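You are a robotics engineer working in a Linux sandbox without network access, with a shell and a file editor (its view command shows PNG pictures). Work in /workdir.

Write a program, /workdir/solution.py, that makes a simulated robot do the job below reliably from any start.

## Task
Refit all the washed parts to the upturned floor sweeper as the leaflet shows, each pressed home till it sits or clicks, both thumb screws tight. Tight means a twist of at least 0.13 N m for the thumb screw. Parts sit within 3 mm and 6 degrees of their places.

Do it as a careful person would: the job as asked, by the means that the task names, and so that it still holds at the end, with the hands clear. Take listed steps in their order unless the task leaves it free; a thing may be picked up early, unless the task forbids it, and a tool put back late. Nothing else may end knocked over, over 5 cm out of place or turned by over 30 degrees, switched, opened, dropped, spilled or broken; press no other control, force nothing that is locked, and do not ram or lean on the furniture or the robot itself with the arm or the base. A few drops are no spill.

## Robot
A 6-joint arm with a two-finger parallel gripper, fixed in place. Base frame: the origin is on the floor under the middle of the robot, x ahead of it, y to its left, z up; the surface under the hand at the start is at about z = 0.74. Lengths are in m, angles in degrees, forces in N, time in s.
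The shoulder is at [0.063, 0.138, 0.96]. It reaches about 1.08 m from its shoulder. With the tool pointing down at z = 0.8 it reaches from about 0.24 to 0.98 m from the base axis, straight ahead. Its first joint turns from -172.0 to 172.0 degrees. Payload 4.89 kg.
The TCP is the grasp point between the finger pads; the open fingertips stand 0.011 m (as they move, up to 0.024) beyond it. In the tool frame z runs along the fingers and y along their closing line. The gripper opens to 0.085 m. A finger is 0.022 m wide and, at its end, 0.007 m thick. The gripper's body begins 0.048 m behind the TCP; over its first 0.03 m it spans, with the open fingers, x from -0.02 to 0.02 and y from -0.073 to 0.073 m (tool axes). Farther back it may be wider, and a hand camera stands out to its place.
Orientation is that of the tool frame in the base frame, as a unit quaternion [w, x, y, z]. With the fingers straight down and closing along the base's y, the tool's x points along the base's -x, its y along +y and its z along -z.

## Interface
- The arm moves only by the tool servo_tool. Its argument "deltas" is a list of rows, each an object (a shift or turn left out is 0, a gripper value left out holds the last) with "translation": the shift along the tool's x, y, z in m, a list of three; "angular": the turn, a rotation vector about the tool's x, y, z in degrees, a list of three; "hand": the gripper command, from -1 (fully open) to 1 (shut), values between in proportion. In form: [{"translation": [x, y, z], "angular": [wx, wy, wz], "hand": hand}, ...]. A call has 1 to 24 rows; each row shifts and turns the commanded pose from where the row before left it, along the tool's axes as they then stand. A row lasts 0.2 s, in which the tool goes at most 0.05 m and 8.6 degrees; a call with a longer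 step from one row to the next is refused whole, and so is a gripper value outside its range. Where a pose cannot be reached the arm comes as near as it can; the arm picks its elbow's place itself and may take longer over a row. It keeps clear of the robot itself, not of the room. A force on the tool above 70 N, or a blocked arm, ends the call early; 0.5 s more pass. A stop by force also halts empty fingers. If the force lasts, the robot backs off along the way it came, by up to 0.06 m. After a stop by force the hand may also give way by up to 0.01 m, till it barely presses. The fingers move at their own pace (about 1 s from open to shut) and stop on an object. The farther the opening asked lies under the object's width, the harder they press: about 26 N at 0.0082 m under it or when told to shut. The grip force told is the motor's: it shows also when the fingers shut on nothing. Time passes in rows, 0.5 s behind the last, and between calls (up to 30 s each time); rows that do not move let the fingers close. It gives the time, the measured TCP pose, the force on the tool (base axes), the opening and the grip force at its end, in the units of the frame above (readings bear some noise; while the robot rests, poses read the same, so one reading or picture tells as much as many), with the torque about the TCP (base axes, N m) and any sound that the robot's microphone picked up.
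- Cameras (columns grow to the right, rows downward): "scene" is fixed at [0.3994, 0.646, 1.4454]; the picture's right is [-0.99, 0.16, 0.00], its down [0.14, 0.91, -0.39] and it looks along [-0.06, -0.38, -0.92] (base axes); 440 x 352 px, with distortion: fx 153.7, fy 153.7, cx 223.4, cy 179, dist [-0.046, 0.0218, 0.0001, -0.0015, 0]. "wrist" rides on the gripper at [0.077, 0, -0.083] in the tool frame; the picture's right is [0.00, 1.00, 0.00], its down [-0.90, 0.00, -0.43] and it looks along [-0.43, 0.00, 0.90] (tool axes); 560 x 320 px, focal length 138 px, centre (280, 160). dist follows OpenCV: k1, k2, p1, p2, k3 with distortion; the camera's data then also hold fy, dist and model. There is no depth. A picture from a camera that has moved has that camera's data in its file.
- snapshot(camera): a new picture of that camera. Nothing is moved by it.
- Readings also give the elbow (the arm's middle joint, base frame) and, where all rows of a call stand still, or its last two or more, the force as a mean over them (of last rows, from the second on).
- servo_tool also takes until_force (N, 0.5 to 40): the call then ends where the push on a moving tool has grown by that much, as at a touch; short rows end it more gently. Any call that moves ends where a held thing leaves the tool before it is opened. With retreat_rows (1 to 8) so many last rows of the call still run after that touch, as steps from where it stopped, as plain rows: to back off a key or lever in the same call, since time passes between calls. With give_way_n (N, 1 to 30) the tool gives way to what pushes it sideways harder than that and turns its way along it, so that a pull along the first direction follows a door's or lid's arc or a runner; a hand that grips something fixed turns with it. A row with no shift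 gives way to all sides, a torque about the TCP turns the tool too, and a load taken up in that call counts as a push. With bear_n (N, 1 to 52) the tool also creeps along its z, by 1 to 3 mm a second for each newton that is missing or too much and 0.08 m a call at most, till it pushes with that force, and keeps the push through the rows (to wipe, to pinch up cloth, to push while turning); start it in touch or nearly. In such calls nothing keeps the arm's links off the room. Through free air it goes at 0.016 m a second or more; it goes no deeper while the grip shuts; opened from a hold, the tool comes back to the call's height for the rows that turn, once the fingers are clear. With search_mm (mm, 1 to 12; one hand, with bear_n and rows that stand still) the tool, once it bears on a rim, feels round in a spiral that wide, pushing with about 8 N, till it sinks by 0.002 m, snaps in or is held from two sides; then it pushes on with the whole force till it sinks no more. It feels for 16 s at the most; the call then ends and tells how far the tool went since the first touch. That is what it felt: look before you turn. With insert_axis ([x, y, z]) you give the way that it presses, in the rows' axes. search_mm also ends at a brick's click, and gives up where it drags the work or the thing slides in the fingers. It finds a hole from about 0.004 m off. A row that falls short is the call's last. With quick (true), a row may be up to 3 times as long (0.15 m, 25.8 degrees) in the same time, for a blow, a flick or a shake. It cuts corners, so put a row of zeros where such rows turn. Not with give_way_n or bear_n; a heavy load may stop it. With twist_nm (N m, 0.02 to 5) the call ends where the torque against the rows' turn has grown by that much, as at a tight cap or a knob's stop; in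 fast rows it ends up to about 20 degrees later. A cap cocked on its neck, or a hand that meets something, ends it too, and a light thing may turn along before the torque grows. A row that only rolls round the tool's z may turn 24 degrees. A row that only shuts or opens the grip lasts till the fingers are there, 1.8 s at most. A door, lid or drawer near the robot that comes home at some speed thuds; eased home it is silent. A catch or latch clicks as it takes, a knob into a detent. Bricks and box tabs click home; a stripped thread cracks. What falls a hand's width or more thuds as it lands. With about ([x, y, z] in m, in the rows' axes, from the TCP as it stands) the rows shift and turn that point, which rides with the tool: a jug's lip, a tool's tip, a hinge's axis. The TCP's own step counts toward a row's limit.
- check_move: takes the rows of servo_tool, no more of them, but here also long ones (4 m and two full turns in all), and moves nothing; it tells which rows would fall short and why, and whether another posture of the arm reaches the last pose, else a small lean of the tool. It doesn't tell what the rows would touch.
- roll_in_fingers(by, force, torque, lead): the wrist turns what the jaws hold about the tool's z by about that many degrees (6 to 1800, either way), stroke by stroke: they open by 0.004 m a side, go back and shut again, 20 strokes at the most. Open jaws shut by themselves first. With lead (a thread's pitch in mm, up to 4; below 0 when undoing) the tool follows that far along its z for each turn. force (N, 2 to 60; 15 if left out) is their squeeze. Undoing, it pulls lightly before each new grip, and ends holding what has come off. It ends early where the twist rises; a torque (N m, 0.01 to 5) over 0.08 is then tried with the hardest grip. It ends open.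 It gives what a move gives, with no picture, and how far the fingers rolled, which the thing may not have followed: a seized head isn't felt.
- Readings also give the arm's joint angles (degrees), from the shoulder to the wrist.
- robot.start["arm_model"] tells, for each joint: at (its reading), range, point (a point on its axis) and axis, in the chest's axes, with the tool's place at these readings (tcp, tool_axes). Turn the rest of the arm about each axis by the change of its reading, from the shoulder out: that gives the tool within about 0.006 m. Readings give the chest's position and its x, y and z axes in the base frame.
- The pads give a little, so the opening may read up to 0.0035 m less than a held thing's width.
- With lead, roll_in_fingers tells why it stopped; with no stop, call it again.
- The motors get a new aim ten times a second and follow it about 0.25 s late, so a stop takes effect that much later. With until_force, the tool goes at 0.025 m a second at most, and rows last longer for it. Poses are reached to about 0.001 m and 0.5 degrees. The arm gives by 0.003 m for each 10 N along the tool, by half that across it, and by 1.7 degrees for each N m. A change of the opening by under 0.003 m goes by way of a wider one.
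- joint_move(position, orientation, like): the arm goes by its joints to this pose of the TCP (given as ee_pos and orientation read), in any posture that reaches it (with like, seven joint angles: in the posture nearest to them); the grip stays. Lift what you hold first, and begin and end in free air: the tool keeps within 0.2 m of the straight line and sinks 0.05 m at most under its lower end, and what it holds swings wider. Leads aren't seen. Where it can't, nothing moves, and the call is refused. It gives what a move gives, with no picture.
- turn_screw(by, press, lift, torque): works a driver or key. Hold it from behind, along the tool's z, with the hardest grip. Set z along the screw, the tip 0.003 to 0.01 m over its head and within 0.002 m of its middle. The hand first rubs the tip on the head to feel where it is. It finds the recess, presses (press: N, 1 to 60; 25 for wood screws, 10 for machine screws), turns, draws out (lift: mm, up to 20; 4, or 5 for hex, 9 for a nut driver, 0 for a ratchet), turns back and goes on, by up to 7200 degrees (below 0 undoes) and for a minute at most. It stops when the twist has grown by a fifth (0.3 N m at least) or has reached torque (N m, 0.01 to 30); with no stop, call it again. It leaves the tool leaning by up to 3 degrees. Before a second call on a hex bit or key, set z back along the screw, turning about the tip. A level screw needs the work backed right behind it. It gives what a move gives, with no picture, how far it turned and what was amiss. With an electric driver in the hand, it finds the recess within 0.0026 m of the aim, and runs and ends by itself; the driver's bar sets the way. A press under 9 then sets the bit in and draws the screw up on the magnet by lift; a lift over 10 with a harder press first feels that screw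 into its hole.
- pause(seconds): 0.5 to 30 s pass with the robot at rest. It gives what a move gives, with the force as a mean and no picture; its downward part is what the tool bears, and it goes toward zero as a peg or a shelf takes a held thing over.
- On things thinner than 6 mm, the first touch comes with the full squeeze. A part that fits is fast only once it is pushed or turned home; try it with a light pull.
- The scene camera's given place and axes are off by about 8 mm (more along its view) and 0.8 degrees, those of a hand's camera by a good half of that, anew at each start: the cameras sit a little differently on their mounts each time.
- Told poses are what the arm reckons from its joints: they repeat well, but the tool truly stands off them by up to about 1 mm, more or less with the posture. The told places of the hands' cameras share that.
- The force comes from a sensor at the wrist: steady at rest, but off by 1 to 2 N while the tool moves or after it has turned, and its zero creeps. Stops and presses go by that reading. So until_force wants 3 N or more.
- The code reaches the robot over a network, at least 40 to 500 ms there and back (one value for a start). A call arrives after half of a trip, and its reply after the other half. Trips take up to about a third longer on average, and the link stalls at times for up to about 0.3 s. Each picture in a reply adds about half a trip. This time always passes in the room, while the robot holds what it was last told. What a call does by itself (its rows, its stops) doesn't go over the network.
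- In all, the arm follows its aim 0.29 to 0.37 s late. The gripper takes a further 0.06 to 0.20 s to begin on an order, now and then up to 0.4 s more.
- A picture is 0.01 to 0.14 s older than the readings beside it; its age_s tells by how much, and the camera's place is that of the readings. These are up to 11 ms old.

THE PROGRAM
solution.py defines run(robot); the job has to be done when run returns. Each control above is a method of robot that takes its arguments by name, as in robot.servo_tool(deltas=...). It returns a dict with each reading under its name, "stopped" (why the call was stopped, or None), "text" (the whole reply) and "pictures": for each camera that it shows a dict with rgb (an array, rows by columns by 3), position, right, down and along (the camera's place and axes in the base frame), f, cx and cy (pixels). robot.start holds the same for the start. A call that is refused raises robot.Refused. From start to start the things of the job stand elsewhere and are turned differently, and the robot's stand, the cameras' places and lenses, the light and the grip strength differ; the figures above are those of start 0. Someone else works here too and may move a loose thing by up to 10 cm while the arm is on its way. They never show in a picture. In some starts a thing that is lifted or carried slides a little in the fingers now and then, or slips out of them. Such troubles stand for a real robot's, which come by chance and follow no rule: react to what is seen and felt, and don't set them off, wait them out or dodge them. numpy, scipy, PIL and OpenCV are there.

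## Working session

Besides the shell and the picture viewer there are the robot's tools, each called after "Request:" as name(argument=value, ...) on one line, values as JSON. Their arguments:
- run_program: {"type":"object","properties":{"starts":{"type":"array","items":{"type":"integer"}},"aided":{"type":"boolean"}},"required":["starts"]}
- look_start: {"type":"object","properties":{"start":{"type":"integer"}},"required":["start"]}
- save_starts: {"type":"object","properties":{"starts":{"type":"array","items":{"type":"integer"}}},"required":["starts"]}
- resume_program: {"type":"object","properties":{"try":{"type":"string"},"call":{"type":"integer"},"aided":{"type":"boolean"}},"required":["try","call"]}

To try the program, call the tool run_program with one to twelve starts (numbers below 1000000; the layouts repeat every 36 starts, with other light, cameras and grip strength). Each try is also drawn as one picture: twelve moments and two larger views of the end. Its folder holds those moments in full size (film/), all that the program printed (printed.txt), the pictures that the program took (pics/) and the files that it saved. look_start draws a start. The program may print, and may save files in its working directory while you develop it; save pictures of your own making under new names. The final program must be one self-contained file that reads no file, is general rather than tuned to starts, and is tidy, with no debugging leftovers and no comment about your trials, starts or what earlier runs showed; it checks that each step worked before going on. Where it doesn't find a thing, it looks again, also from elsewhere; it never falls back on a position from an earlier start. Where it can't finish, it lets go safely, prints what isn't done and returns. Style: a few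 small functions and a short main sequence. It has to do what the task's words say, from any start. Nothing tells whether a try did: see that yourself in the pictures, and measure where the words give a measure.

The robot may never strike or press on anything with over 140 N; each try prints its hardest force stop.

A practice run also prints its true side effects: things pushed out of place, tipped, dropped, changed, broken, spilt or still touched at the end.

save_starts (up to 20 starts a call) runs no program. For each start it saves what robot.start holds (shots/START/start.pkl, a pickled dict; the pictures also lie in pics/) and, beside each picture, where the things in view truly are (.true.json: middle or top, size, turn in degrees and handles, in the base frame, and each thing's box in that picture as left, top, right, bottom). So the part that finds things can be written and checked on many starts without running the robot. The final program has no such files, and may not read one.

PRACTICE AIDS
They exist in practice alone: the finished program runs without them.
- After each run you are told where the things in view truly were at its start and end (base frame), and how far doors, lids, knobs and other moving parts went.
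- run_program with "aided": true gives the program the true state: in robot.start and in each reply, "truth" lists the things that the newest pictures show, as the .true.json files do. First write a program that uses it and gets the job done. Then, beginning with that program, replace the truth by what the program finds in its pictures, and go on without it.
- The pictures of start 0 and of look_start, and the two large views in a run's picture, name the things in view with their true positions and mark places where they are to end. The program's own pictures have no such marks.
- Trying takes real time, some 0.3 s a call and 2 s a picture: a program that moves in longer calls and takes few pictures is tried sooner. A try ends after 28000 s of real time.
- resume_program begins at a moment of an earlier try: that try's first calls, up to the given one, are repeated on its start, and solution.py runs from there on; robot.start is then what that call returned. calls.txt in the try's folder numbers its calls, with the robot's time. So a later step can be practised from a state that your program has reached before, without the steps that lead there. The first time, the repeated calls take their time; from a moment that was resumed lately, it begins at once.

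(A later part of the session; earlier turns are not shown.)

```bash
cd /workdir && cat src/00_head.py src/10_geometry.py src/20_models.py
```

```text
"""Refit the washed parts to the upturned floor sweeper, in the leaflet's order.

Lengths are in mm, angles in degrees, forces in N; poses are 4 x 4 matrices in the base frame.
"""
from collections import namedtuple
from functools import lru_cache
from itertools import product

import cv2
import numpy as np
from scipy.optimize import least_squares
from scipy.spatial import ConvexHull, cKDTree
from scipy.spatial.transform import Rotation

FAR = 1e6
SIDES = (-1, 1)
TABLE_Z = 740.0
PLATE = 62.0  # height of the sweeper's upturned plate over the table
RAMPS = {  # each colour from shade to full light
    'wood': [(14, 9, 4), (40, 30, 17), (110, 87, 59), (200, 165, 120), (205, 185, 155)],
    'black': [(0, 0, 0), (66, 64, 64)],
    'white': [(72, 68, 62), (252, 248, 244)],
    'red': [(30, 1, 0), (90, 11, 7), (160, 46, 40), (220, 72, 66), (246, 126, 117)],
    'orange': [(30, 7, 2), (110, 45, 15), (205, 113, 48), (248, 152, 70)],
    'yellow': [(38, 23, 1), (110, 77, 13), (205, 175, 72), (250, 222, 96)],
    'green': [(5, 18, 2), (29, 69, 22), (57, 109, 52), (108, 202, 109)],
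    'teal': [(2, 16, 16), (23, 67, 66), (50, 110, 110), (80, 190, 190), (170, 230, 230)],
    'blue': [(3, 6, 18), (14, 33, 68), (50, 92, 165), (126, 160, 215)],
}
COLOURS = list(RAMPS)
# ---------------------------------------------------------------- poses

def pose(x=0.0, y=0.0, z=0.0, rx=0.0, ry=0.0, rz=0.0):
    """A 4 x 4 pose from a shift (mm) and a rotation vector (degrees)."""
    T = np.eye(4)
    T[:3, :3] = cv2.Rodrigues(np.radians([rx, ry, rz], dtype=float))[0]
    T[:3, 3] = x, y, z
    return T


def inv(T):
    return np.linalg.inv(T)


def apply(T, points):
    return np.asarray(points, float) @ T[:3, :3].T + T[:3, 3]


def shifted(T, x=0.0, y=0.0, z=0.0):
    return pose(x, y, z) @ T


def swing(a, b):
    """The rotation vector of the least turn from direction a to direction b."""
    axis = np.cross(a, b)
    return unit(axis) * np.degrees(np.arctan2(norm(axis), np.dot(a, b)))


def turn_of(T):
    return Rotation.from_matrix(T[:3, :3]).as_rotvec(degrees=True)


def yaw_of(T):
    return np.degrees(np.arctan2(T[1, 0], T[0, 0]))


def wrap(angle, period=360.0):
    return (angle + period / 2) % period - period / 2


def norm(v):
    return np.linalg.norm(v, axis=-1)


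def unit(v):
    return v / np.maximum(norm(v), 1e-12)[..., None]


# ---------------------------------------------------------------- shapes

def prism(outline, lo, hi, colour, axis=2):
    """A convex outline drawn out along an axis: (near face, far face, colour)."""
    ends = [np.insert(np.array(outline, float), axis, at, axis=1) for at in (lo, hi)]
    return ends[0], ends[1], colour


def box(w, d, lo, hi, colour, x=0.0, y=0.0):
    return prism([(x + i * w / 2, y + j * d / 2) for i, j in ((1, 1), (-1, 1), (-1, -1), (1, -1))], lo, hi, colour)


def block(w, d, lo, hi, cut, colour):
    """A box with its upright edges cut off."""
    half = [(w / 2, cut - d / 2), (w / 2, d / 2 - cut), (w / 2 - cut, d / 2), (cut - w / 2, d / 2)]
    return prism(half + [(-x, -y) for x, y in half], lo, hi, colour)


def arc(radius, a=0.0, b=0.0, half=False):
    t = np.linspace(0, np.pi, 13) if half else np.linspace(0, 2 * np.pi, 24 if radius < 50 else 96, endpoint=False)
    return np.c_[a + radius * np.cos(t), b + radius * np.sin(t)]


def moved(T, solid):
    return apply(T, solid[0]), apply(T, solid[1]), solid[2]


class Shape:
    """A union of coloured prisms, with points spread along its edges."""

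    def __init__(self, *solids, spacing=2.0, holed=False):
        self.prisms, self.holed = solids, holed
        self.solids = [np.vstack(s[:2]) for s in solids]
        self.corners = np.vstack(self.solids)
        self.colours = np.array([COLOURS.index(s[2]) for s in solids])
        self.middle = np.average([s.mean(0) for s in self.solids], 0, [ConvexHull(s).volume for s in self.solids])
        self.radius = norm(self.corners).max()
        planes, self.first, edges = [], [], []
        for near, far, _ in solids:
            up = unit(far[0] - near[0])
            sides = unit(np.cross(np.roll(near, -1, 0) - near, up))
            sides *= np.sign(sides[0] @ (near[0] - near.mean(0)))
            self.first.append(len(planes))
            planes += [(*n, n @ p) for n, p in [(-up, near[0]), (up, far[0]), *zip(sides, near)]]
            for i, side in enumerate(sides):
                j = (i + 1) % len(sides)
                for a, b, other in ((near[i], near[j], -up), (far[i], far[j], up), (near[i], far[i], sides[i - 1])):
                    count = max(1, int(norm(b - a) / spacing) - 1)
                    edges += [(a + (b - a) * (k + 1) / (count + 1), unit(b - a), side, other) for k in range(count)]
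        self.planes = np.array(planes)
        self.points, self.tangents, self.face_a, self.face_b = np.array(edges).transpose(1, 0, 2)

    def cast(self, T, rays):
        """Depth, colour and face at which camera rays meet the shape, whose pose before the camera is T."""
        normals = self.planes[:, :3] @ T[:3, :3].T
        slope = rays @ normals.T + 1e-12
        depth = (self.planes[:, 3] + normals @ T[:3, 3]) / slope
        enter = np.maximum.reduceat(np.where(slope < 0, depth, 0), self.first, axis=1)
        leave = np.minimum.reduceat(np.where(slope > 0, depth, FAR), self.first, axis=1)
        hit = np.where(enter < leave, enter, FAR)
        nearest = hit.min(1)
        faces = self.planes[(depth == nearest[:, None]).argmax(1), :3]
        return nearest, np.where(nearest < FAR, self.colours[hit.argmin(1)], -1), faces

    def screen(self, T, rays):
        """The depth beyond which the shape hides things; the black of a holed shape hides nothing."""
        depth, colours, _ = self.cast(T, rays)
        return np.where(self.holed & (colours == COLOURS.index('black')), FAR, depth)

    def distance(self, T, points):
        """A lower bound for each point's distance from the shape at pose T; below 0 inside."""
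        over = apply(inv(T), points) @ self.planes[:, :3].T - self.planes[:, 3]
        return np.maximum.reduceat(over, self.first, axis=1).min(1)

    def settled(self, T, floor):
        """The pose in which the shape comes to rest on a level floor when it is let go at T."""
        faces, down = ConvexHull(self.corners - self.middle).equations, -T[2, :3]
        for _ in range(4):
            down = faces[(faces[:, :3] @ down / faces[:, 3]).argmin(), :3]
        centre = apply(T, self.middle)
        T = pose(*centre, *swing(T[:3, :3] @ down, (0, 0, -1))) @ pose(*-centre) @ T
        return shifted(T, z=floor - apply(T, self.corners)[:, 2].min())


def tip_depth(opening):
    """How far the fingertips stand beyond the TCP at this opening."""
    return np.sqrt(57.15 ** 2 - (opening / 2 - 5.4) ** 2) - 32.8


@lru_cache(maxsize=None)
def hand_shape(opening):
    tip, half = tip_depth(opening), opening / 2
    finger = [(half, tip), (half + 7, tip), (half + 15, tip - 17), (half + 15, tip - 38), (half, tip - 38)]
    knuckle = [(half, tip - 17), (half + 15, tip - 17), (half + 35, tip - 38), (half, tip - 44)]
    link = [(half + 35, tip - 38), (75, -70), (0, -70), (half - 2, tip - 44)]
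    return Shape(box(76, 150, -90, -46, 'black'), *[
        prism([(s * y, z) for y, z in outline], -width / 2, width / 2, 'black', 0)
        for s in SIDES for outline, width in ((finger, 22), (knuckle, 27), (link, 40))], spacing=6.0)
# ---------------------------------------------------------------- the things of the job

POCKETS = [  # width, length, x, y, depth
    (111, 51, 0, 102, 32), (119, 13, 0, 63, 9), (178, 60, 0, 16, 18), (32, 76, 118, 16, 28), (32, 76, -118, 16, 28),
    (69, 38, 0, -62, 25), (31, 31, 0, -121, 14), (6, 6, 64, -62, 20), (6, 6, -64, -62, 20)]
WELLS = [(136, 44, 0, 16, 40), (17, 29, 79.5, 16, 30), (17, 29, -79.5, 16, 30)]
SWEEPER = Shape(prism(arc(147.8), -PLATE, 0, 'white'),
                *[box(w, d, 0, 0.01, 'black', x, y) for w, d, x, y, _ in POCKETS], spacing=3.0, holed=True)
HOLLOWS = Shape(*[box(w, d, -depth, 500, 'black', x, y) for w, d, x, y, depth in POCKETS + WELLS], spacing=FAR)
CAMERA = Shape(box(70, 50, -110, -68, 'black', x=63), spacing=8.0)
LEAFLET = Shape(prism([(-3, 0), (150, 264), (150, 0)], -210, 210, 'white', 0))
LEAFLET_PICTURES = [(u, v, 31) for u in (-161, -80, 0, 81, 161) for v in (128, 216)] + [
    (-161, 43, 31), (-40, 49, 40), (120, 45, 34)]

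SHAPES = {
    'bearing': Shape(box(16, 28, 0, 14, 'yellow'), *[
        prism([(s * 14, 14), (s * 14, 28), (s * 7.5, 28), (s * 4.5, 24), (s * 4.5, 14)], -8, 8, 'yellow', 0)
        for s in SIDES], spacing=1.5),
    'roller': Shape(prism(arc(16.2), -62, 62, 'orange', 0), prism(arc(4)[::3], -86, 86, 'wood', 0),
                    *[prism(arc(17), s * 62, s * 66, 'orange', 0) for s in SIDES]),
    'guard': Shape(*[solid for s in SIDES for solid in (
        box(192, 14.5, 8, 12, 'black', y=s * 28.75), box(27, 43, 8, 12, 'black', x=s * 82.5),
        box(177, 8, 0, 8, 'black', y=s * 25.5), box(19.5, 43, 0, 8, 'black', x=s * 78.75),
        box(12, 24, 12, 26, 'orange', x=s * 82))], spacing=3.0),
    'wiper': Shape(box(118, 12, 0, 9, 'white'), box(114, 4, 9, 26, 'white')),
    'cup': Shape(box(104, 44, 0, 3, 'teal'), box(3, 44, 3, 30, 'teal'), *[solid for s in SIDES for solid in (
        box(110, 3, 0, 44, 'teal', y=s * 23.5), box(3, 44, 0, 44, 'teal', x=s * 53.5))], spacing=3.0),
    'battery': Shape(block(68, 37, 0, 37, 2.5, 'green'), box(56, 26, 37, 37.01, 'white')),
    'filter': Shape(box(48.6, 42, 0, 19, 'yellow'), box(42.6, 36, 19, 19.01, 'white'), box(12, 18, 19.01, 35, 'yellow')),
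    'lid': Shape(box(110, 50, 5, 13, 'teal'), box(103, 43, 0, 5, 'teal')),
    'cover': Shape(box(76, 45, 0, 15, 'black'), *[solid for s in SIDES for solid in (
        box(36, 22, 0, 4, 'black', x=s * 56), prism(arc(4, s * 64), 4, 4.01, 'wood'))]),
    'screw': Shape(prism(arc(12.2), 20, 32, 'red'), prism(arc(2.5)[::3], 0, 20, 'wood')),
    'caster': Shape(block(30, 30, 0, 25, 1.6, 'white'), prism(arc(12.2, 0, 30), -7, 7, 'black', 0),
                    prism(arc(7.4, 0, 30), -7.2, 7.2, 'white', 0), spacing=1.5),
    'wheel': Shape(box(31, 75, 0, 30, 'blue'), prism(arc(28, 0, 30, True), -9, 9, 'black', 0),
                   prism(arc(18.4, 0, 30, True), -9.2, 9.2, 'white', 0)),
    'brush': Shape(prism(arc(11), 0, 16, 'green'), *[
        moved(pose(rz=a) @ pose(z=7.3, ry=-22), solid) for a in (30, 150, 270) for solid in (
            box(12, 4, -2, 2, 'green', x=15), prism([(21, -1.8), (37, -3.5), (37, 3.5), (21, 1.8)], -0.6, 0.6, 'black'))]),
    'tray': Shape(box(200, 88, 0, 20, 'white', y=-19.5), spacing=3.0),
}
ATTITUDES = [pose(), pose(rx=180), pose(rx=90), pose(ry=90)]
SURE = {'brush': 0.5}  # scores from which a find counts, where that isn't 0.7

PINCHES = {  # where the pads take each kind of part, the best first: sideways offset, height, turn about z, width
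    'bearing': [(3.5, 24.5, 0, 28), (-3.5, 24.5, 0, 28), (0, 14, 0, 28), (0, 10, 90, 16)],
    'roller': [(0, 1, 0, 34)],
    'guard': [(0, 11.5, 0, 72)],
    'wiper': [(0, 19, 0, 4), (0, 6, 0, 12)],
    'cup': [(0, 38, 0, 50), (0, 22, 0, 50)],
    'battery': [(0, 30, 0, 37), (0, 30, 90, 68), (0, 18, 0, 37), (0, 18, 90, 68)],
    'filter': [(0, 28, 90, 12), (0, 28, 0, 18), (0, 12, 0, 42), (0, 12, 90, 48.6)],
    'lid': [(0, 10, 0, 50)],
    'cover': [(0, 8, 0, 45)],
    'screw': [(0, 26.5, turn, 24) for turn in range(0, 180, 15)],
    'caster': [(0, 20, 90, 30), (0, 20, 0, 30)],
    'wheel': [(0, 25, 90, 31), (0, 24, 0, 75)],
    'brush': [(7.7, 9, turn, 22) for turn in (30, 150, 270)],
}
TURNS = {'screw': 15, 'brush': 120}  # the turn after which a part looks the same, where that isn't 180
# A step: the part's place on the plate, how far above it the part first meets the sweeper, and how high and where it's pressed.
Step = namedtuple('Step', 'kind place entry top presses')
STEPS = [  # in the leaflet's order
    Step('bearing', (-79.5, 16, -30), 12, 28, [3.5]), Step('bearing', (79.5, 16, -30), 12, 28, [-3.5]),
    Step('roller', (0, 16, -12), 14, 17, [0]),
    Step('guard', (0, 16, -8), 8, 26, [-82, 82]),
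    Step('wiper', (0, 63, -9), 9, 26, [0]),
    Step('cup', (0, 102, -32), 32, 30, [0]), Step('battery', (0, -62, -25), 25, 37, [0]),
    Step('filter', (-26.75, 102, -29), 41, 35, [0]), Step('filter', (26.75, 102, -29), 41, 35, [0]),
    Step('lid', (0, 102, 7), 5, 13, [0]), Step('cover', (0, -62, 0), 12, 15, [0]),
    Step('screw', (-64, -62, -7), 11, 32, []), Step('screw', (64, -62, -7), 11, 32, []),
    Step('caster', (0, -121, -14), 14, 42, [0]),
    Step('wheel', (-118, 16, -28), 28, 58, [0]), Step('wheel', (118, 16, -28), 28, 58, [0]),
    Step('brush', (-84, -105.5, 0), 10, 16, [0]), Step('brush', (84, -105.5, 0), 10, 16, [0])]


@lru_cache(maxsize=1)
def assembly(count):
    """The sweeper as it looks after so many steps."""
    parts = [moved(pose(*step.place), solid) for step in STEPS[:count] for solid in SHAPES[step.kind].prisms]
    return Shape(*SWEEPER.prisms, *parts, spacing=4.0)
```

```bash
cd /workdir && cat src/30_vision.py src/35_find.py
```

```text
# ---------------------------------------------------------------- pictures

def grid(*axes):
    return np.stack(np.meshgrid(*axes, indexing='ij'), -1).reshape(-1, len(axes)).astype(float)


def sample(image, pixels, outside=0.0, method=cv2.INTER_LINEAR):
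    where = pixels.reshape(-1, pixels.shape[-2], 2).astype(np.float32)
    values = cv2.remap(image, where, None, method, borderValue=(outside,) * 4)
    return values.reshape(pixels.shape[:-1] + image.shape[2:])


@lru_cache(maxsize=None)
def colour_table():
    """For each of 64 x 64 x 64 shades, the chance that it is each of the colours."""
    shades = grid(*[np.arange(1.5, 256, 4)] * 3)
    lines = [np.vstack([np.linspace(a, b, 40) for a, b in zip(ramp, ramp[1:])]) for ramp in RAMPS.values()]
    off = np.stack([cKDTree(line).query(shades)[0] for line in lines], 1)
    odds = (1 + (off / (5 + 0.06 * shades.max(1, keepdims=True))) ** 2) ** -3
    return (odds / (odds.sum(1, keepdims=True) + 0.002)).astype(np.float32)


class Lens:
    """What is learnt about a camera: how it sits on its mount, and its colour cast."""

    def __init__(self):
        self.mount, self.tint = np.eye(4), np.ones(3)


class View:
    """A picture with the camera's pose and the hand's."""

    def __init__(self, picture, lens, tool=None, opening=85.0):
        self.rgb, self.lens, self.tool = picture['rgb'], lens, tool
        self.hand = hand_shape(round(opening))
        self.told = np.eye(4)
        axes = np.array([picture['right'], picture['down'], picture['along']]).T
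        self.told[:3, :3] = Rotation.from_matrix(axes).as_matrix()
        self.told[:3, 3] = 1000 * np.array(picture['position'])
        self.f, self.centre = picture['f'], np.array([picture['cx'], picture['cy']]) - 0.5
        self.dist = picture.get('dist', (0, 0))
        self.smooth = cv2.GaussianBlur(self.rgb.astype(np.float32), (0, 0), 0.7)

    @property
    def camera(self):
        return self.told @ self.lens.mount

    def pixels(self, points):
        """Where points, given before the camera, lie in the picture."""
        q = points[..., :2] / np.maximum(points[..., 2:], 1.0)
        if self.dist[0]:
            r2 = (q ** 2).sum(-1, keepdims=True)
            q = q * (1 + self.dist[0] * r2 + self.dist[1] * r2 ** 2)
        return q * self.f + self.centre

    def project(self, points):
        return self.pixels(apply(inv(self.camera), points))

    def rays(self, pixels):
        return np.c_[(pixels - self.centre) / self.f, np.ones(len(pixels))]

    def inside(self, pixels, margin=3):
        return ((pixels > margin) & (pixels < np.array(self.rgb.shape[1::-1]) - 1 - margin)).all(-1)

    def chances(self, values):
        """The chance of each colour for these pixel values."""
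        return colour_table()[(values / (4 * self.lens.tint)).astype(int).clip(0, 63) @ (4096, 64, 1)]

    def covered(self, things=(), grow=2):
        """The mask of pixels that the hand or these (shape, pose) pairs cover."""
        mask = np.zeros(self.rgb.shape[:2], np.uint8)
        for shape, T in list(things) + ([] if self.tool is None else [(self.hand, self.tool)]):
            local = inv(self.camera) @ T
            for corners in shape.solids:
                q = self.pixels(in_front(apply(local, corners))).round().astype(np.int32)
                if len(q):
                    cv2.fillConvexPoly(mask, cv2.convexHull(q), 1)
        return cv2.dilate(mask, np.ones((2 * grow + 1,) * 2)) > 0


def in_front(corners, near=10.0):
    """The corners of a convex solid once all that lies behind the camera is cut off."""
    front, back = corners[corners[:, 2] > near], corners[corners[:, 2] <= near, None]
    cuts = front + (back - front) * (front[:, 2:] - near) / (front - back)[..., 2:]
    return np.vstack([front, cuts.reshape(-1, 3)])


# ---------------------------------------------------------------- fitting shapes to their edges

def visible_edges(shape, T, view, others):
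    """The shape's edge points that show in the view, their pixels and normals, and the colours and faces on both sides."""
    local = inv(view.camera) @ T
    points, to_eye = apply(local, shape.points), inv(local)[:3, 3] - shape.points
    front_a, front_b = (shape.face_a * to_eye).sum(1) > 0, (shape.face_b * to_eye).sum(1) > 0
    pixels = view.pixels(points)
    index = np.flatnonzero((front_a | front_b) & (points[:, 2] > 20) & view.inside(pixels))
    points, pixels = points[index], pixels[index]
    along = unit(view.pixels(points + 0.1 * shape.tangents[index] @ local[:3, :3].T) - pixels)
    normals = along[:, ::-1] * (1, -1)
    casts = [shape.cast(local, view.rays(pixels + s * 0.2 * normals)) for s in SIDES]
    depths, colours, faces = (np.stack(both, 1) for both in zip(*casts))
    rise = np.diff(faces @ T[2, :3])[:, 0]
    keep = np.flatnonzero(((colours[:, 0] != colours[:, 1]) | (abs(rise) > 0.7) & (colours[:, 0] >= 0))
                          & (shape.cast(local, view.rays(pixels))[0] > points[:, 2] - 0.1))
    for (other, place, slack), s in product([(view.hand, view.tool, 15)] + [(*o, -3) for o in others], SIDES):
        depth = other.screen(inv(view.camera) @ place, view.rays(pixels[keep] + s * 2.5 * normals[keep]))
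        keep = keep[depth > points[keep, 2] + slack]
    return shape.points[index[keep]], pixels[keep], normals[keep], colours[keep], rise[keep]


def measure_edges(shape, T, view, others, reach):
    """Where the edges truly lie: the points, their normals and pixels in the picture, and how clearly each shows."""
    points, pixels, normals, colours, rise = visible_edges(shape, T, view, others)
    if not len(points):
        return points, normals, pixels, rise
    steps = np.arange(-reach - 2, reach + 2.01, 0.5)
    line = pixels[:, None] + normals[:, None] * steps[:, None]
    across = normals[:, None, ::-1] * (1, -1)
    profile = sum(sample(view.smooth, line + k * across, method=cv2.INTER_CUBIC) for k in (-0.8, 0, 0.8)) / 3
    slope, rows = norm(profile[:, 5:-3] - profile[:, 3:-5]), np.arange(len(points))
    chances = view.chances(profile)
    first, second = (chances[rows, :, c] * (c >= 0)[:, None] for c in colours.T)
    change = np.maximum(first[:, :-8] - first[:, 8:], second[:, 8:] - second[:, :-8])
    lighter = rise[:, None] * (profile[:, 6:-2] - profile[:, 2:-6]).sum(2) > 0
    crease = 0.6 * lighter * np.sqrt(first[:, :-8] * first[:, 8:])
    score = np.where(colours[:, :1] == colours[:, 1:], crease, change) * slope / (slope + 8)
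    score = score[:, 1:-1] * (slope[:, 1:-1] >= slope[:, 2:]) * (slope[:, 1:-1] > slope[:, :-2])
    at = (score / (1 + 0.5 * (steps[5:-5] / reach) ** 2)).argmax(1)
    before, peak, after = slope[rows, at], slope[rows, at + 1], slope[rows, at + 2]
    shift = steps[5:-5][at] + (0.25 * (before - after) / np.minimum(before - 2 * peak + after, -1e-6)).clip(-0.5, 0.5)
    return points, normals, pixels + normals * shift[:, None], score[rows, at].clip(0, 1)


def fit_edges(shape, T, views, slack, reaches, others=(), pivot=None, lens=None):
    """Refine a pose, and the mount of `lens` if given; gives the pose and the share of edges that bear it out.

    `slack` says how far the pose may shift along and turn about the axes of `pivot`.
    """
    x = np.zeros(6 if lens is None else 12)
    pivot = pose(*apply(T, shape.middle)) if pivot is None else pivot
    mount = views[0].lens.mount

    def placed(x):
        if lens is not None:
            lens.mount = mount @ pose(*10 * x[6:])
        return pivot @ pose(*x[:6] * slack) @ inv(pivot) @ T

    def misses(x):
        P = placed(x)
        return np.concatenate([((v.project(apply(P, p)) - q) * n).sum(1) for v, (p, n, q, _) in zip(views, seen)])

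    for reach in reaches:
        seen = [measure_edges(shape, placed(x), view, others, reach) for view in views]
        clear = np.concatenate([edges[3] for edges in seen])
        slopes = np.stack([misses(x + 0.005 * e) - misses(x - 0.005 * e) for e in np.eye(len(x))], 1) * 100
        miss = misses(x)
        for scale in reach * np.array([0.6, 0.4, 0.3, 0.2, 0.2, 0.2]):
            weighted = slopes.T * clear ** 2 / (1 + (miss / scale) ** 2)
            step = np.linalg.solve(weighted @ slopes + np.eye(len(x)), -weighted @ miss - x)
            x, miss = x + step, miss + slopes @ step
    return placed(x), ((abs(miss) < 0.7) & (clear > 0.15)).sum() / (len(miss) + 5)
# ---------------------------------------------------------------- finding things

def sweeper_pattern():
    points = grid(np.arange(-140, 141, 14), np.arange(-134, 141, 14), [0])
    points = points[norm(points) < 143]
    return points, np.any([(abs(points[:, 0] - x) < w / 2) & (abs(points[:, 1] - y) < d / 2) for w, d, x, y, _ in POCKETS], 0)


def leaflet_pattern():
    points = grid(np.linspace(-201, 201, 31), np.arange(8, 260, 14), [0])
    dark = np.any([norm(points - (u, v, 0)) < r for u, v, r in LEAFLET_PICTURES], 0)
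    return apply(pose(z=5, rx=60), points), dark


def match_pattern(pattern, views, centre, span, yaws, step):
    """How well a light and dark pattern matches the views at best, and its pose then, on the level of `centre`."""
    points, dark = pattern
    shades = [np.where(v.covered(), -1, np.sqrt(cv2.blur(v.smooth.min(2), (2, 2)))).astype(np.float32) for v in views]
    best = (-1.0, None)
    for _ in range(2):
        places = centre + grid(*[np.arange(-span, span + 1, step)] * 2, [0])
        for yaw in yaws:
            world, scores = (places[:, None] + apply(pose(rz=yaw), points)).astype(np.float32), 0
            for view, shade in zip(views, shades):
                seen = sample(shade, view.project(world), -1, cv2.INTER_NEAREST)
                valid = seen >= 0
                count = valid.sum(1, keepdims=True) + 1e-6
                a = (seen - (seen * valid).sum(1, keepdims=True) / count) * valid
                b = ((dark * valid).sum(1, keepdims=True) / count - dark) * valid
                scores += (a * b).sum(1) / np.sqrt(((a * a).sum(1) + count[:, 0]) * len(dark) * dark.var()) / len(views)
            if scores.max() > best[0]:
                best = (scores.max(), pose(*places[scores.argmax()], rz=yaw))
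        centre, span, step, yaws = best[1][:3, 3], 1.5 * step, step / 4, yaw_of(best[1]) + np.arange(-9, 10, 1.5)
    return best


def tint_of(sweeper, views):
    """The camera's colour cast, read off the sweeper's grey plate."""
    points, dark = sweeper_pattern()
    values = np.vstack([sample(v.smooth, v.project(apply(sweeper, points[~dark]))) for v in views])
    values = values[(values.mean(1) > 60) & (values.max(1) < 245)]
    return np.median(values / values.mean(1, keepdims=True), 0)


def likeness(shape, T, views, others=()):
    """How well the pictures bear out the shape at pose T, up to 1: its colours within its outline and not around it."""
    scores, weights = [], []
    for view in views:
        outline = view.project(apply(T, shape.corners))
        low, high = (np.clip(q, 0, np.array(view.rgb.shape[1::-1]) - 1) for q in (outline.min(0) - 5, outline.max(0) + 5))
        step = int(np.sqrt(np.prod(high - low)) / 50) + 1
        columns, rows = (np.arange(int(a), int(b) + 1, step) for a, b in zip(low, high))
        rays = view.rays(grid(columns, rows))
        depth, colours, _ = shape.cast(inv(view.camera) @ T, rays)
        shown = ~view.covered()[rows][:, columns].T.ravel()
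        for other, place in others:
            shown &= other.screen(inv(view.camera) @ place, rays) >= depth - 3
        inner = colours >= 0
        ring = shown & ~inner & (cv2.dilate(inner.reshape(len(columns), -1).astype(np.uint8), np.ones((7, 7))).ravel() > 0)
        chances = view.chances(view.smooth[rows][:, columns].transpose(1, 0, 2).reshape(-1, 3))
        patches = [chances[shown & (colours == c), c] for c in set(shape.colours) - {0}]
        sizes = np.sqrt([len(p) for p in patches]) + 1e-6
        scores.append(sum(p.sum() / s for p, s in zip(patches, sizes)) / sizes.sum()
                      - chances[ring, shape.colours[0]].sum() / (ring.sum() + 1))
        weights.append(np.sqrt((shown & inner).sum()) * (shown & inner).sum() / (inner.sum() + 1))
    return np.dot(scores, weights) / (sum(weights) + 1)


class Plan:
    """The colours of an area as seen from above, merged from several views for a given height."""
    CELL = 4.0

    def __init__(self, views, frame, width, depth, hidden):
        self.views, self.frame, self.layers = views, frame, {}
        xs, ys = np.arange(-width, width, self.CELL), np.arange(-depth, depth, self.CELL)
        self.cells = apply(frame, grid(xs, ys, [0])).reshape(len(xs), len(ys), 3)
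        self.shown = [(~v.covered(hidden)).astype(np.float32) for v in views]

    def layer(self, z):
        if z not in self.layers:
            self.cells[..., 2], total, weights = z, 0, 0.002
            for view, shown in zip(self.views, self.shown):
                pixels = view.project(self.cells)
                weight = (sample(shown, pixels) * unit(view.camera[:3, 3] - self.cells)[..., 2] ** 4)[..., None]
                total, weights = total + weight * view.chances(sample(view.smooth, pixels)), weights + weight
            self.layers[z] = (total / weights).astype(np.float32)
        return self.layers[z]

    def table_outline(self):
        wood = cv2.morphologyEx((self.layer(TABLE_Z)[..., 0] > 0.85).astype(np.uint8), cv2.MORPH_OPEN, np.ones((5, 5)))
        _, labels, stats, _ = cv2.connectedComponentsWithStats(wood)
        return cv2.convexHull(self.cells[(stats[labels, 4] > 0.15 * wood.sum()) & (wood > 0), :2].astype(np.float32))

    def guesses(self, shape, rest):
        """Poses, the likeliest first, of a shape that lies as at `rest` but anywhere and turned any way."""
        rest = shifted(rest, *-apply(rest, shape.middle)[:2])
        corners = apply(rest, shape.corners)
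        z = 8 * round((corners[:, 2].max() + apply(rest, shape.middle)[2]) / 16)
        half = int((norm(corners[:, :2]).max() + 14) / self.CELL)
        points = grid(*[np.arange(-half, half + 1) * self.CELL] * 2, [z])
        colours = sorted(set(shape.colours) | {0})
        looks = [shape.cast(shifted(rest, *-eye), points - eye)[1].clip(0) for eye in grid(*[(-900, 0, 900)] * 2, [z + 2500])]
        pattern = np.mean([look[:, None] == colours for look in looks], 0).reshape(2 * half + 1, -1, len(colours))
        near = cv2.dilate((pattern[..., 0] < 0.6).astype(np.float32), np.ones((7, 7)))
        image, maps = self.layer(z)[..., colours], []
        image[..., 0] *= 0.5
        pattern[..., 0] *= 0.5
        for yaw in range(0, 360, 12):
            turn = cv2.getRotationMatrix2D((half, half), yaw, 1)
            expected, mask = (cv2.warpAffine(a.astype(np.float32), turn, near.shape, borderMode=cv2.BORDER_REPLICATE)
                              for a in (pattern, near))
            miss = cv2.filter2D((image ** 2).sum(2), -1, mask) + (mask[..., None] * expected ** 2).sum()
            miss -= 2 * sum(cv2.filter2D(image[..., k], -1, mask * expected[..., k]) for k in range(len(colours)))
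            maps.append(1 - miss / (mask * ((expected[..., 1:] ** 2).sum(2) + (0.5 - expected[..., 0]) ** 2)).sum())
        best, which = np.max(maps, 0), np.argmax(maps, 0)
        peaks = np.argwhere((best == cv2.dilate(best, np.ones((9, 9)))) & (best > 0.3))
        return [pose(*self.cells[i, j, :2], rz=yaw_of(self.frame) + 12 * which[i, j]) @ rest
                for i, j in sorted(peaks, key=lambda peak: -best[tuple(peak)])]


def best_views(shape, T, views, hidden, count=4):
    """The nearest views in which the shape isn't hidden."""
    centre = apply(T, shape.middle)
    ranked = []
    for view in sorted(views, key=lambda v: norm(v.camera[:3, 3] - centre)):
        points = apply(inv(view.camera) @ T, shape.points[::7])
        shown = view.inside(view.pixels(points))
        for other, place in [(view.hand, view.tool), *hidden]:
            shown &= other.screen(inv(view.camera) @ place, points) > 0.97
        if shown.mean() > 0.6:
            ranked.append(view)
    return ranked[:count]
```

```bash
cd /workdir && cat src/40_arm.py src/50_bench.py src/60_handle.py
```

```text
# ---------------------------------------------------------------- the arm

DOWN = pose(ry=180)
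AXIS = np.array([60.0, 0.0, 960.0])  # where the first two joints' axes meet
UPPER_ARM, FOREARM, WRIST_SIDE, WRIST_OUT, WRIST_TO_TCP = 425.0, 392.0, 134.0, 100.0, 242.0


def bearing_of(point):
    return np.degrees(np.arctan2(point[1] - AXIS[1], point[0] - AXIS[0]))


def split(T):
    """A tool pose as its place, its lean (a level rotation vector) and its spin relative to the arm."""
    lean = swing((0, 0, -1), T[:3, 2])
    yaw = yaw_of(pose(0, 0, 0, *-lean) @ T @ DOWN)
    return np.r_[T[:3, 3], lean[:2], wrap(yaw - bearing_of(T[:3, 3]) + 13)]


def join(x, y, z, lean_x, lean_y, spin):
    return pose(x, y, z, lean_x, lean_y) @ pose(rz=spin + bearing_of((x, y)) - 13) @ DOWN


def between(A, B, step=45.0, turn=7.0):
    """Poses from after A up to B, along which the last joint doesn't wind up."""
    a, b = split(A), split(B)
    swing = abs(b[5] - a[5] + bearing_of(b) - bearing_of(a)) + norm(b[3:5] - a[3:5])
    count = int(max(norm(b[:3] - a[:3]) / step, swing / turn)) + 1
    yaws = np.linspace(a[5] + bearing_of(a), b[5] + bearing_of(b), count + 1)
    return [join(*p[:5], yaw - bearing_of(p)) for p, yaw in zip(np.linspace(a, b, count + 1), yaws)][1:]


def wrist_points(T):
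    """Points along the wrist and forearm with the tool at T, or None if T is out of easy reach."""
    wrist = T[:3, 3] - WRIST_TO_TCP * T[:3, 2] - AXIS
    if norm(wrist[:2]) < 250:
        return None
    first = np.arctan2(wrist[1], wrist[0]) - np.arcsin(WRIST_SIDE / norm(wrist[:2]))
    side = np.array([-np.sin(first), np.cos(first), 0])
    out = unit(np.cross(T[:3, 2], side))
    end = wrist - WRIST_OUT * out - WRIST_SIDE * side
    span = norm(end)
    if not 150 < span < UPPER_ARM + FOREARM - 8 or out @ T[:3, 0] > 0.96 or abs(split(T)[5]) > 172:
        return None
    along = (UPPER_ARM ** 2 - FOREARM ** 2 + span ** 2) / (2 * span)
    elbow = (end * along + np.cross(end, side) * np.sqrt(UPPER_ARM ** 2 - along ** 2)) / span
    return AXIS + np.array([wrist + 60 * T[:3, 2], wrist + 10 * out, wrist - WRIST_OUT * out, end + 65 * side,
                            end - 10 * side, 0.75 * end + 0.25 * elbow])


class Arm:
    """The robot's controls in terms of poses, with its latest readings."""

    def __init__(self, robot):
        self.robot, self.lens, self.heard = robot, Lens(), ''
        self.read(robot.start)

    def read(self, reply):
        w, x, y, z = reply['orientation']
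        self.T = pose(*1000 * np.array(reply['ee_pos']), *Rotation.from_quat([x, y, z, w]).as_rotvec(degrees=True))
        self.aim, self.opening, self.force = self.T, 1000 * reply['grip_width'], np.array(reply['force'])
        self.heard += str(reply.get('heard', ''))
        return reply

    def follow(self, poses, opening=None, **options):
        """Run through the poses; gives why the arm stopped early, or None."""
        for first in range(0, len(poses), 24):
            batch = poses[first:first + 24]
            steps = [inv(A) @ B for A, B in zip([self.aim] + batch, batch)]
            rows = [{'translation': (step[:3, 3] / 1000).tolist(), 'angular': turn_of(step).tolist()} for step in steps]
            if opening is not None:
                rows[0]['hand'] = float(np.clip(1 - opening / 42.5, -1, 1))
            stopped = self.read(self.robot.servo_tool(deltas=rows, **options))['stopped']
            if stopped or 'bear_n' in options:
                return stopped
            lag = inv(batch[-1]) @ self.T
            self.aim = batch[-1] @ pose(*0.4 * lag[:3, 3], *0.4 * turn_of(lag)) if norm(lag[:3, 3]) < 5 else self.T
        return None

    def go(self, T, opening=None, step=45.0, **options):
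        return self.follow(between(self.aim, T, step) + [T], opening, **options)

    def feel(self, T, force, step=3.0):
        """Creep to T; gives whether a push of this force stopped the hand."""
        return bool(self.go(T, step=max(step, norm(T[:3, 3] - self.aim[:3, 3]) / 22), until_force=force))

    def grip(self, opening):
        self.follow([self.aim] * 2, opening)

    def look(self):
        return View(self.robot.snapshot(camera='wrist')['pictures']['wrist'], self.lens, self.T, self.opening)
# ---------------------------------------------------------------- the bench: what stands where

TRAVEL_Z = TABLE_Z + 160
SNUG = 0.03  # slack for a pose that is known to be level and on the table


class Trouble(Exception):
    """A step didn't work."""


class Part:
    def __init__(self, kind, T, score=1.0):
        self.kind, self.shape, self.T, self.score, self.fitted = kind, SHAPES[kind], T, score, False

    @property
    def centre(self):
        return apply(self.T, self.shape.middle)

    def overlaps(self, other):
        return 'tray' not in (self.kind, other.kind) and any(
            (a.shape.distance(a.T, apply(b.T, b.shape.points[::5])) < 4).mean() > 0.3 for a, b in ((self, other), (other, self)))


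class Bench:
    """The arm and the things around it."""

    def __init__(self, robot):
        self.arm, self.parts = Arm(robot), []
        self.sweeper = self.leaflet = self.table = self.outline = self.held = self.in_hand = None

    def fixtures(self):
        return [(SWEEPER, self.sweeper), (LEAFLET, self.leaflet)]

    def near(self, point, reach, but=None):
        """The shapes and poses of the parts within reach of a point."""
        return [(p.shape, p.T) for p in self.parts if p is not but and norm(p.T[:3, 3] - point) < reach + p.shape.radius]

    def room(self, shape, T, but=None):
        """How far a shape at pose T stays from the table, the sweeper and the parts."""
        points = apply(T, shape.points)
        points = points[points[:, 2] < TABLE_Z + 125]
        gaps = [[25.0], points[:, 2] - TABLE_Z,
                np.maximum(SWEEPER.distance(self.sweeper, points), -HOLLOWS.distance(self.sweeper, points))]
        for other, place in self.near(T[:3, 3], shape.radius, but):
            gaps += [other.distance(place, points), shape.distance(T, apply(place, other.corners))]
        return np.concatenate(gaps).min()

    def allows(self, T):
        """Whether the arm reaches a pose and keeps off the leaflet there."""
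        wrist = wrist_points(T)
        if wrist is None or wrist[:, 2].min() < TABLE_Z + 95:
            return False
        if self.leaflet is None:
            return True
        hand = [hand_shape(60).corners, CAMERA.corners] + ([apply(self.in_hand, self.held.shape.corners)] if self.held else [])
        return (LEAFLET.distance(self.leaflet, wrist).min() > 70
                and LEAFLET.distance(self.leaflet, apply(T, np.vstack(hand))).min() > 8)

    def clears(self, T):
        """Whether the hand and what it holds pass over the parts."""
        loads = [(self.held.shape, T @ self.in_hand)] if self.held else []
        return all(self.room(shape, place, self.held) > 2 for shape, place in loads + [(hand_shape(85), T)])

    def route(self, A, B):
        """Poses from A to B that rise over the parts and go round the leaflet."""
        for ways_in in sorted(product(range(0, 400, 70), repeat=2), key=sum):
            a, b = (shifted(T, *-by * unit(T[:2, 3] - AXIS[:2]), max(0, TRAVEL_Z - T[2, 3])) for T, by in zip((A, B), ways_in))
            up, over, down = ([] if np.allclose(P, Q) else between(P, Q) for P, Q in ((A, a), (a, b), (b, B)))
            slanting = (up if ways_in[0] else []) + (down if ways_in[1] else [])
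            if all(map(self.allows, (up + over + down)[1:])) and all(map(self.clears, slanting)):
                return up + over + down + [B]
        raise Trouble('no way round the leaflet')

    def travel(self, T, opening=None):
        stopped = self.arm.follow(self.route(self.arm.aim, T), opening)
        if stopped:
            raise Trouble(f'stopped on the way: {stopped}')

    def look_from(self, x, y, height, spin, lean=0.0):
        """A picture from over this spot, or from as near to it as the arm may go."""
        out = pose(rz=bearing_of((x, y)))[:2, :2]
        poses = (join(*(x, y) - by * out[:, 0], TABLE_Z + height, *-lean * out[:, 1], spin) for by in range(0, 600, 20))
        self.travel(next(filter(self.allows, poses), self.arm.aim), 85)
        return self.arm.look()

    def find_sweeper(self):
        """Find the sweeper and the leaflet, and learn the hand camera's mount and tint on the sweeper's plate."""
        arm, pictures = self.arm, self.arm.robot.start['pictures']
        ahead = np.array([480, 250, TABLE_Z + PLATE])
        hints = [match_pattern(sweeper_pattern(), [view], ahead, 400, range(0, 360, 15), 14)
                 for view in (View(pictures['scene'], Lens()), View(pictures['wrist'], arm.lens, arm.T))]
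        spots = [T[:3, 3] for _, T in sorted(hints, key=lambda hint: -hint[0])]
        for spot in spots + [apply(pose(rz=a), (600, 0, ahead[2])) for a in (40, 15, -10, 65)]:
            views = [self.look_from(*spot[:2], 260, 13)]
            score, T = match_pattern(sweeper_pattern(), views, spot, 180, range(0, 360, 15), 12)
            if score > 0.58:
                break
        else:
            raise Trouble('the sweeper is nowhere to be seen')
        x, y = T[:2, 3]
        out = pose(x, y, TABLE_Z, rz=bearing_of((x, y)) - 90)
        leaning = self.look_from(*apply(out, (0, -30, 0))[:2], 210, 13, 35)
        for spin, height, back, lean in ((-110, 150, 25, 0), (13, 110, 30, 18), (130, 150, 25, 0), (70, 115, -10, -15)):
            arm.go(join(x, y, TABLE_Z + height, 0, 0, spin) @ pose(-back, ry=-lean))
            views.append(arm.look())
        arm.lens.tint = tint_of(T, views)
        slack = (10, 10, 0.01, 0.01, 0.01, 5)
        T, _ = fit_edges(SWEEPER, T, views, slack, (10, 8, 5, 3), lens=arm.lens)
        bare = join(*apply(T, (-70, -35, tip_depth(0))), 0, 0, 70)
        arm.go(shifted(bare, z=15), 0)
        if arm.feel(shifted(bare, z=-15), 4, 1.5):
            T[2, 3] = arm.T[2, 3] - tip_depth(0)
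        self.sweeper, share = fit_edges(SWEEPER, T, views, slack, (3, 2, 2), lens=arm.lens)
        log('sweeper', share, vec(self.sweeper), vec(arm.lens.mount), arm.lens.tint)
        yaws = yaw_of(out) + np.arange(-45, 46, 9)
        self.leaflet = match_pattern(leaflet_pattern(), [leaning], apply(out, (0, 250, 0)), 220, yaws, 14)[1]
        self.table = out @ pose(rz=wrap(yaw_of(self.leaflet) - yaw_of(out)) / 2)

    def track(self, view, others=()):
        """Update the sweeper's pose, and that of the fitted parts, from a view."""
        fitted = [part for part in self.parts if part.fitted]
        shape, slack = assembly(len(fitted)), (5, 5, 0.05, 0.01, 0.01, 2)
        T, share = fit_edges(shape, self.sweeper, [view], slack, (3, 2, 1.5), others)
        if share < 0.45:
            again = fit_edges(shape, self.sweeper, [view], slack, (14, 9, 5, 3, 2, 1.5), others)
            T, share = max((T, share), again, key=lambda fit: fit[1])
        log('track', share, vec(inv(self.sweeper) @ T))
        for part in fitted:
            part.T = T @ inv(self.sweeper) @ part.T
        self.sweeper = T

    def check(self, kind, T, views, reaches=(6, 4, 2, 1.5), but=None):
        """The part that the views show near pose T, with a score that tells how surely."""
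        shape = SHAPES[kind]
        others = self.fixtures() + self.near(T[:3, 3], shape.radius + 20, but)
        views = best_views(shape, T, views, self.fixtures())
        if not views:
            return Part(kind, T, 0.0)
        give = 3.0 if kind in ('roller', 'screw') and len(views) > 1 else SNUG
        T, share = fit_edges(shape, T, views, (10, 10, give, give, give, 15), reaches, others)
        return Part(kind, T, share + likeness(shape, T, views, others))

    def missing(self):
        kinds = [step[0] for step in STEPS] + ['tray']
        return [kind for kind in SHAPES if kinds.count(kind) > sum(part.kind == kind for part in self.parts)]

    def spot(self, plan, kinds, attitudes):
        """Add the missing parts of these kinds that the plan's views show."""
        found = []
        self.outline = plan.table_outline() if self.outline is None else self.outline
        for kind, attitude in product(kinds, attitudes):
            guesses = [T for T in plan.guesses(SHAPES[kind], SHAPES[kind].settled(attitude, TABLE_Z))
                       if cv2.pointPolygonTest(self.outline, tuple(T[:2, 3]), True) > -10][:4]
            if kind == 'tray':
                guesses += [pose(*p.T[:2, 3], TABLE_Z, rz=yaw_of(p.T) + turn)
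                            for p in self.parts if p.kind == 'roller' for turn in (0, 180)]
            found += [self.check(kind, T, plan.views) for T in guesses]
        for part in sorted(found, key=lambda p: -p.score):
            if part.score > SURE.get(part.kind, 0.7) + 0.2 * (part.T[2, 2] < 0.9) and part.kind in self.missing() and not any(map(part.overlaps, self.parts)):
                log('found', part.kind, part.score, vec(part.T))
                self.parts.append(part)

    def survey(self, shift=0.0):
        """Look the table over for the missing parts."""
        views = [self.look_from(*apply(self.table, (side * x + shift, y, 0))[:2], 210, 13 + side * spin)
                 for side in SIDES for x, y, spin in ((380, -50, -90), (400, 190, -90), (330, 330, 90), (330, 70, 90))]
        plan = Plan(views, self.table @ pose(y=90), 660, 400, self.fixtures())
        self.spot(plan, [kind for kind in self.missing() if kind not in ('screw', 'tray')], ATTITUDES[:1])
        self.spot(plan, set(self.missing()) & {'tray'}, ATTITUDES[:1])
        self.spot(plan, self.missing(), ATTITUDES)
# ---------------------------------------------------------------- taking hold

BITE = 5.0  # how far the fingertips reach beyond the middle of a pinch
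HOVER = 55.0


class Grip:
    """A way to hold a part: the tool's pose in the part's frame, and the width between the pads."""

    def __init__(self, rank, pinch, flip, lean):
        offset, height, turn, self.width = pinch
        self.rank = rank
        self.tool = (pose(rz=turn) @ pose(offset, 0, height, rz=flip) @ DOWN @ pose(ry=lean)
                     @ pose(z=BITE - tip_depth(self.width) - 4 * abs(np.sin(np.radians(2 * lean)))))

    def room(self, bench, part, tool, margin):
        """The hand's clearance with the fingers up to this much wider than the part."""
        hands = [hand_shape(round(min(85, self.width + extra))) for extra in (0, margin)]
        return min(bench.room(shape, tool, part) for shape in hands + [CAMERA])


@lru_cache(maxsize=None)
def grips_of(kind):
    grips = [Grip(0 if kind in TURNS else rank, pinch, flip, lean)
             for (rank, pinch), flip, lean in product(enumerate(PINCHES[kind]), (0, 180), range(-180, 180, 10))]
    return [grip for grip in grips if hand_shape(round(grip.width + 3)).distance(grip.tool, SHAPES[kind].points).min() > 0]


def lean_of(tool):
    return np.degrees(np.arccos(np.clip(-tool[2, 2], -1, 1)))


def strain(tool):
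    return lean_of(tool) + max(0, abs(split(tool)[5]) - 90) / 20


def choose(bench, part, step):
    """The best grip, and the part's place on the plate to go with it."""
    if part.kind == 'roller':
        part.T = pose(*part.T[:3, 3], rz=yaw_of(part.T)) @ pose(ry=-np.degrees(np.arcsin(part.T[2, 0])))
    places = [pose(*step.place, rz=turn) for turn in range(0, 360, TURNS.get(part.kind, 180))]
    options = []
    for grip in grips_of(part.kind):
        tool = part.T @ grip.tool
        if lean_of(tool) < 62 and bench.allows(tool) and bench.allows(shifted(tool, z=HOVER)):
            ends = [(shifted(bench.sweeper @ place @ grip.tool, z=step.entry - 4), place) for place in places]
            options += [(strain(tool) + 2 * strain(end) + 4 * grip.rank, grip, place, end) for end, place in ends if lean_of(end) < 42]
    best = None
    for cost, grip, place, end in sorted(options, key=lambda o: o[0]):
        if best and cost >= best[0]:
            break
        if bench.allows(end):
            rooms = [grip.room(bench, part, part.T @ grip.tool, 10), grip.room(bench, part, end, 4)]
            cost += 20 * sum(max(0, 0.5 - r) for r in rooms)
            if not best or cost < best[0]:
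                best = (cost, grip, place, rooms)
    if not best:
        raise Trouble(f'no way to hold the {part.kind}')
    log('grip', part.kind, best[0], vec(best[1].tool @ DOWN), np.array(best[3]))
    return best[1:3]
```

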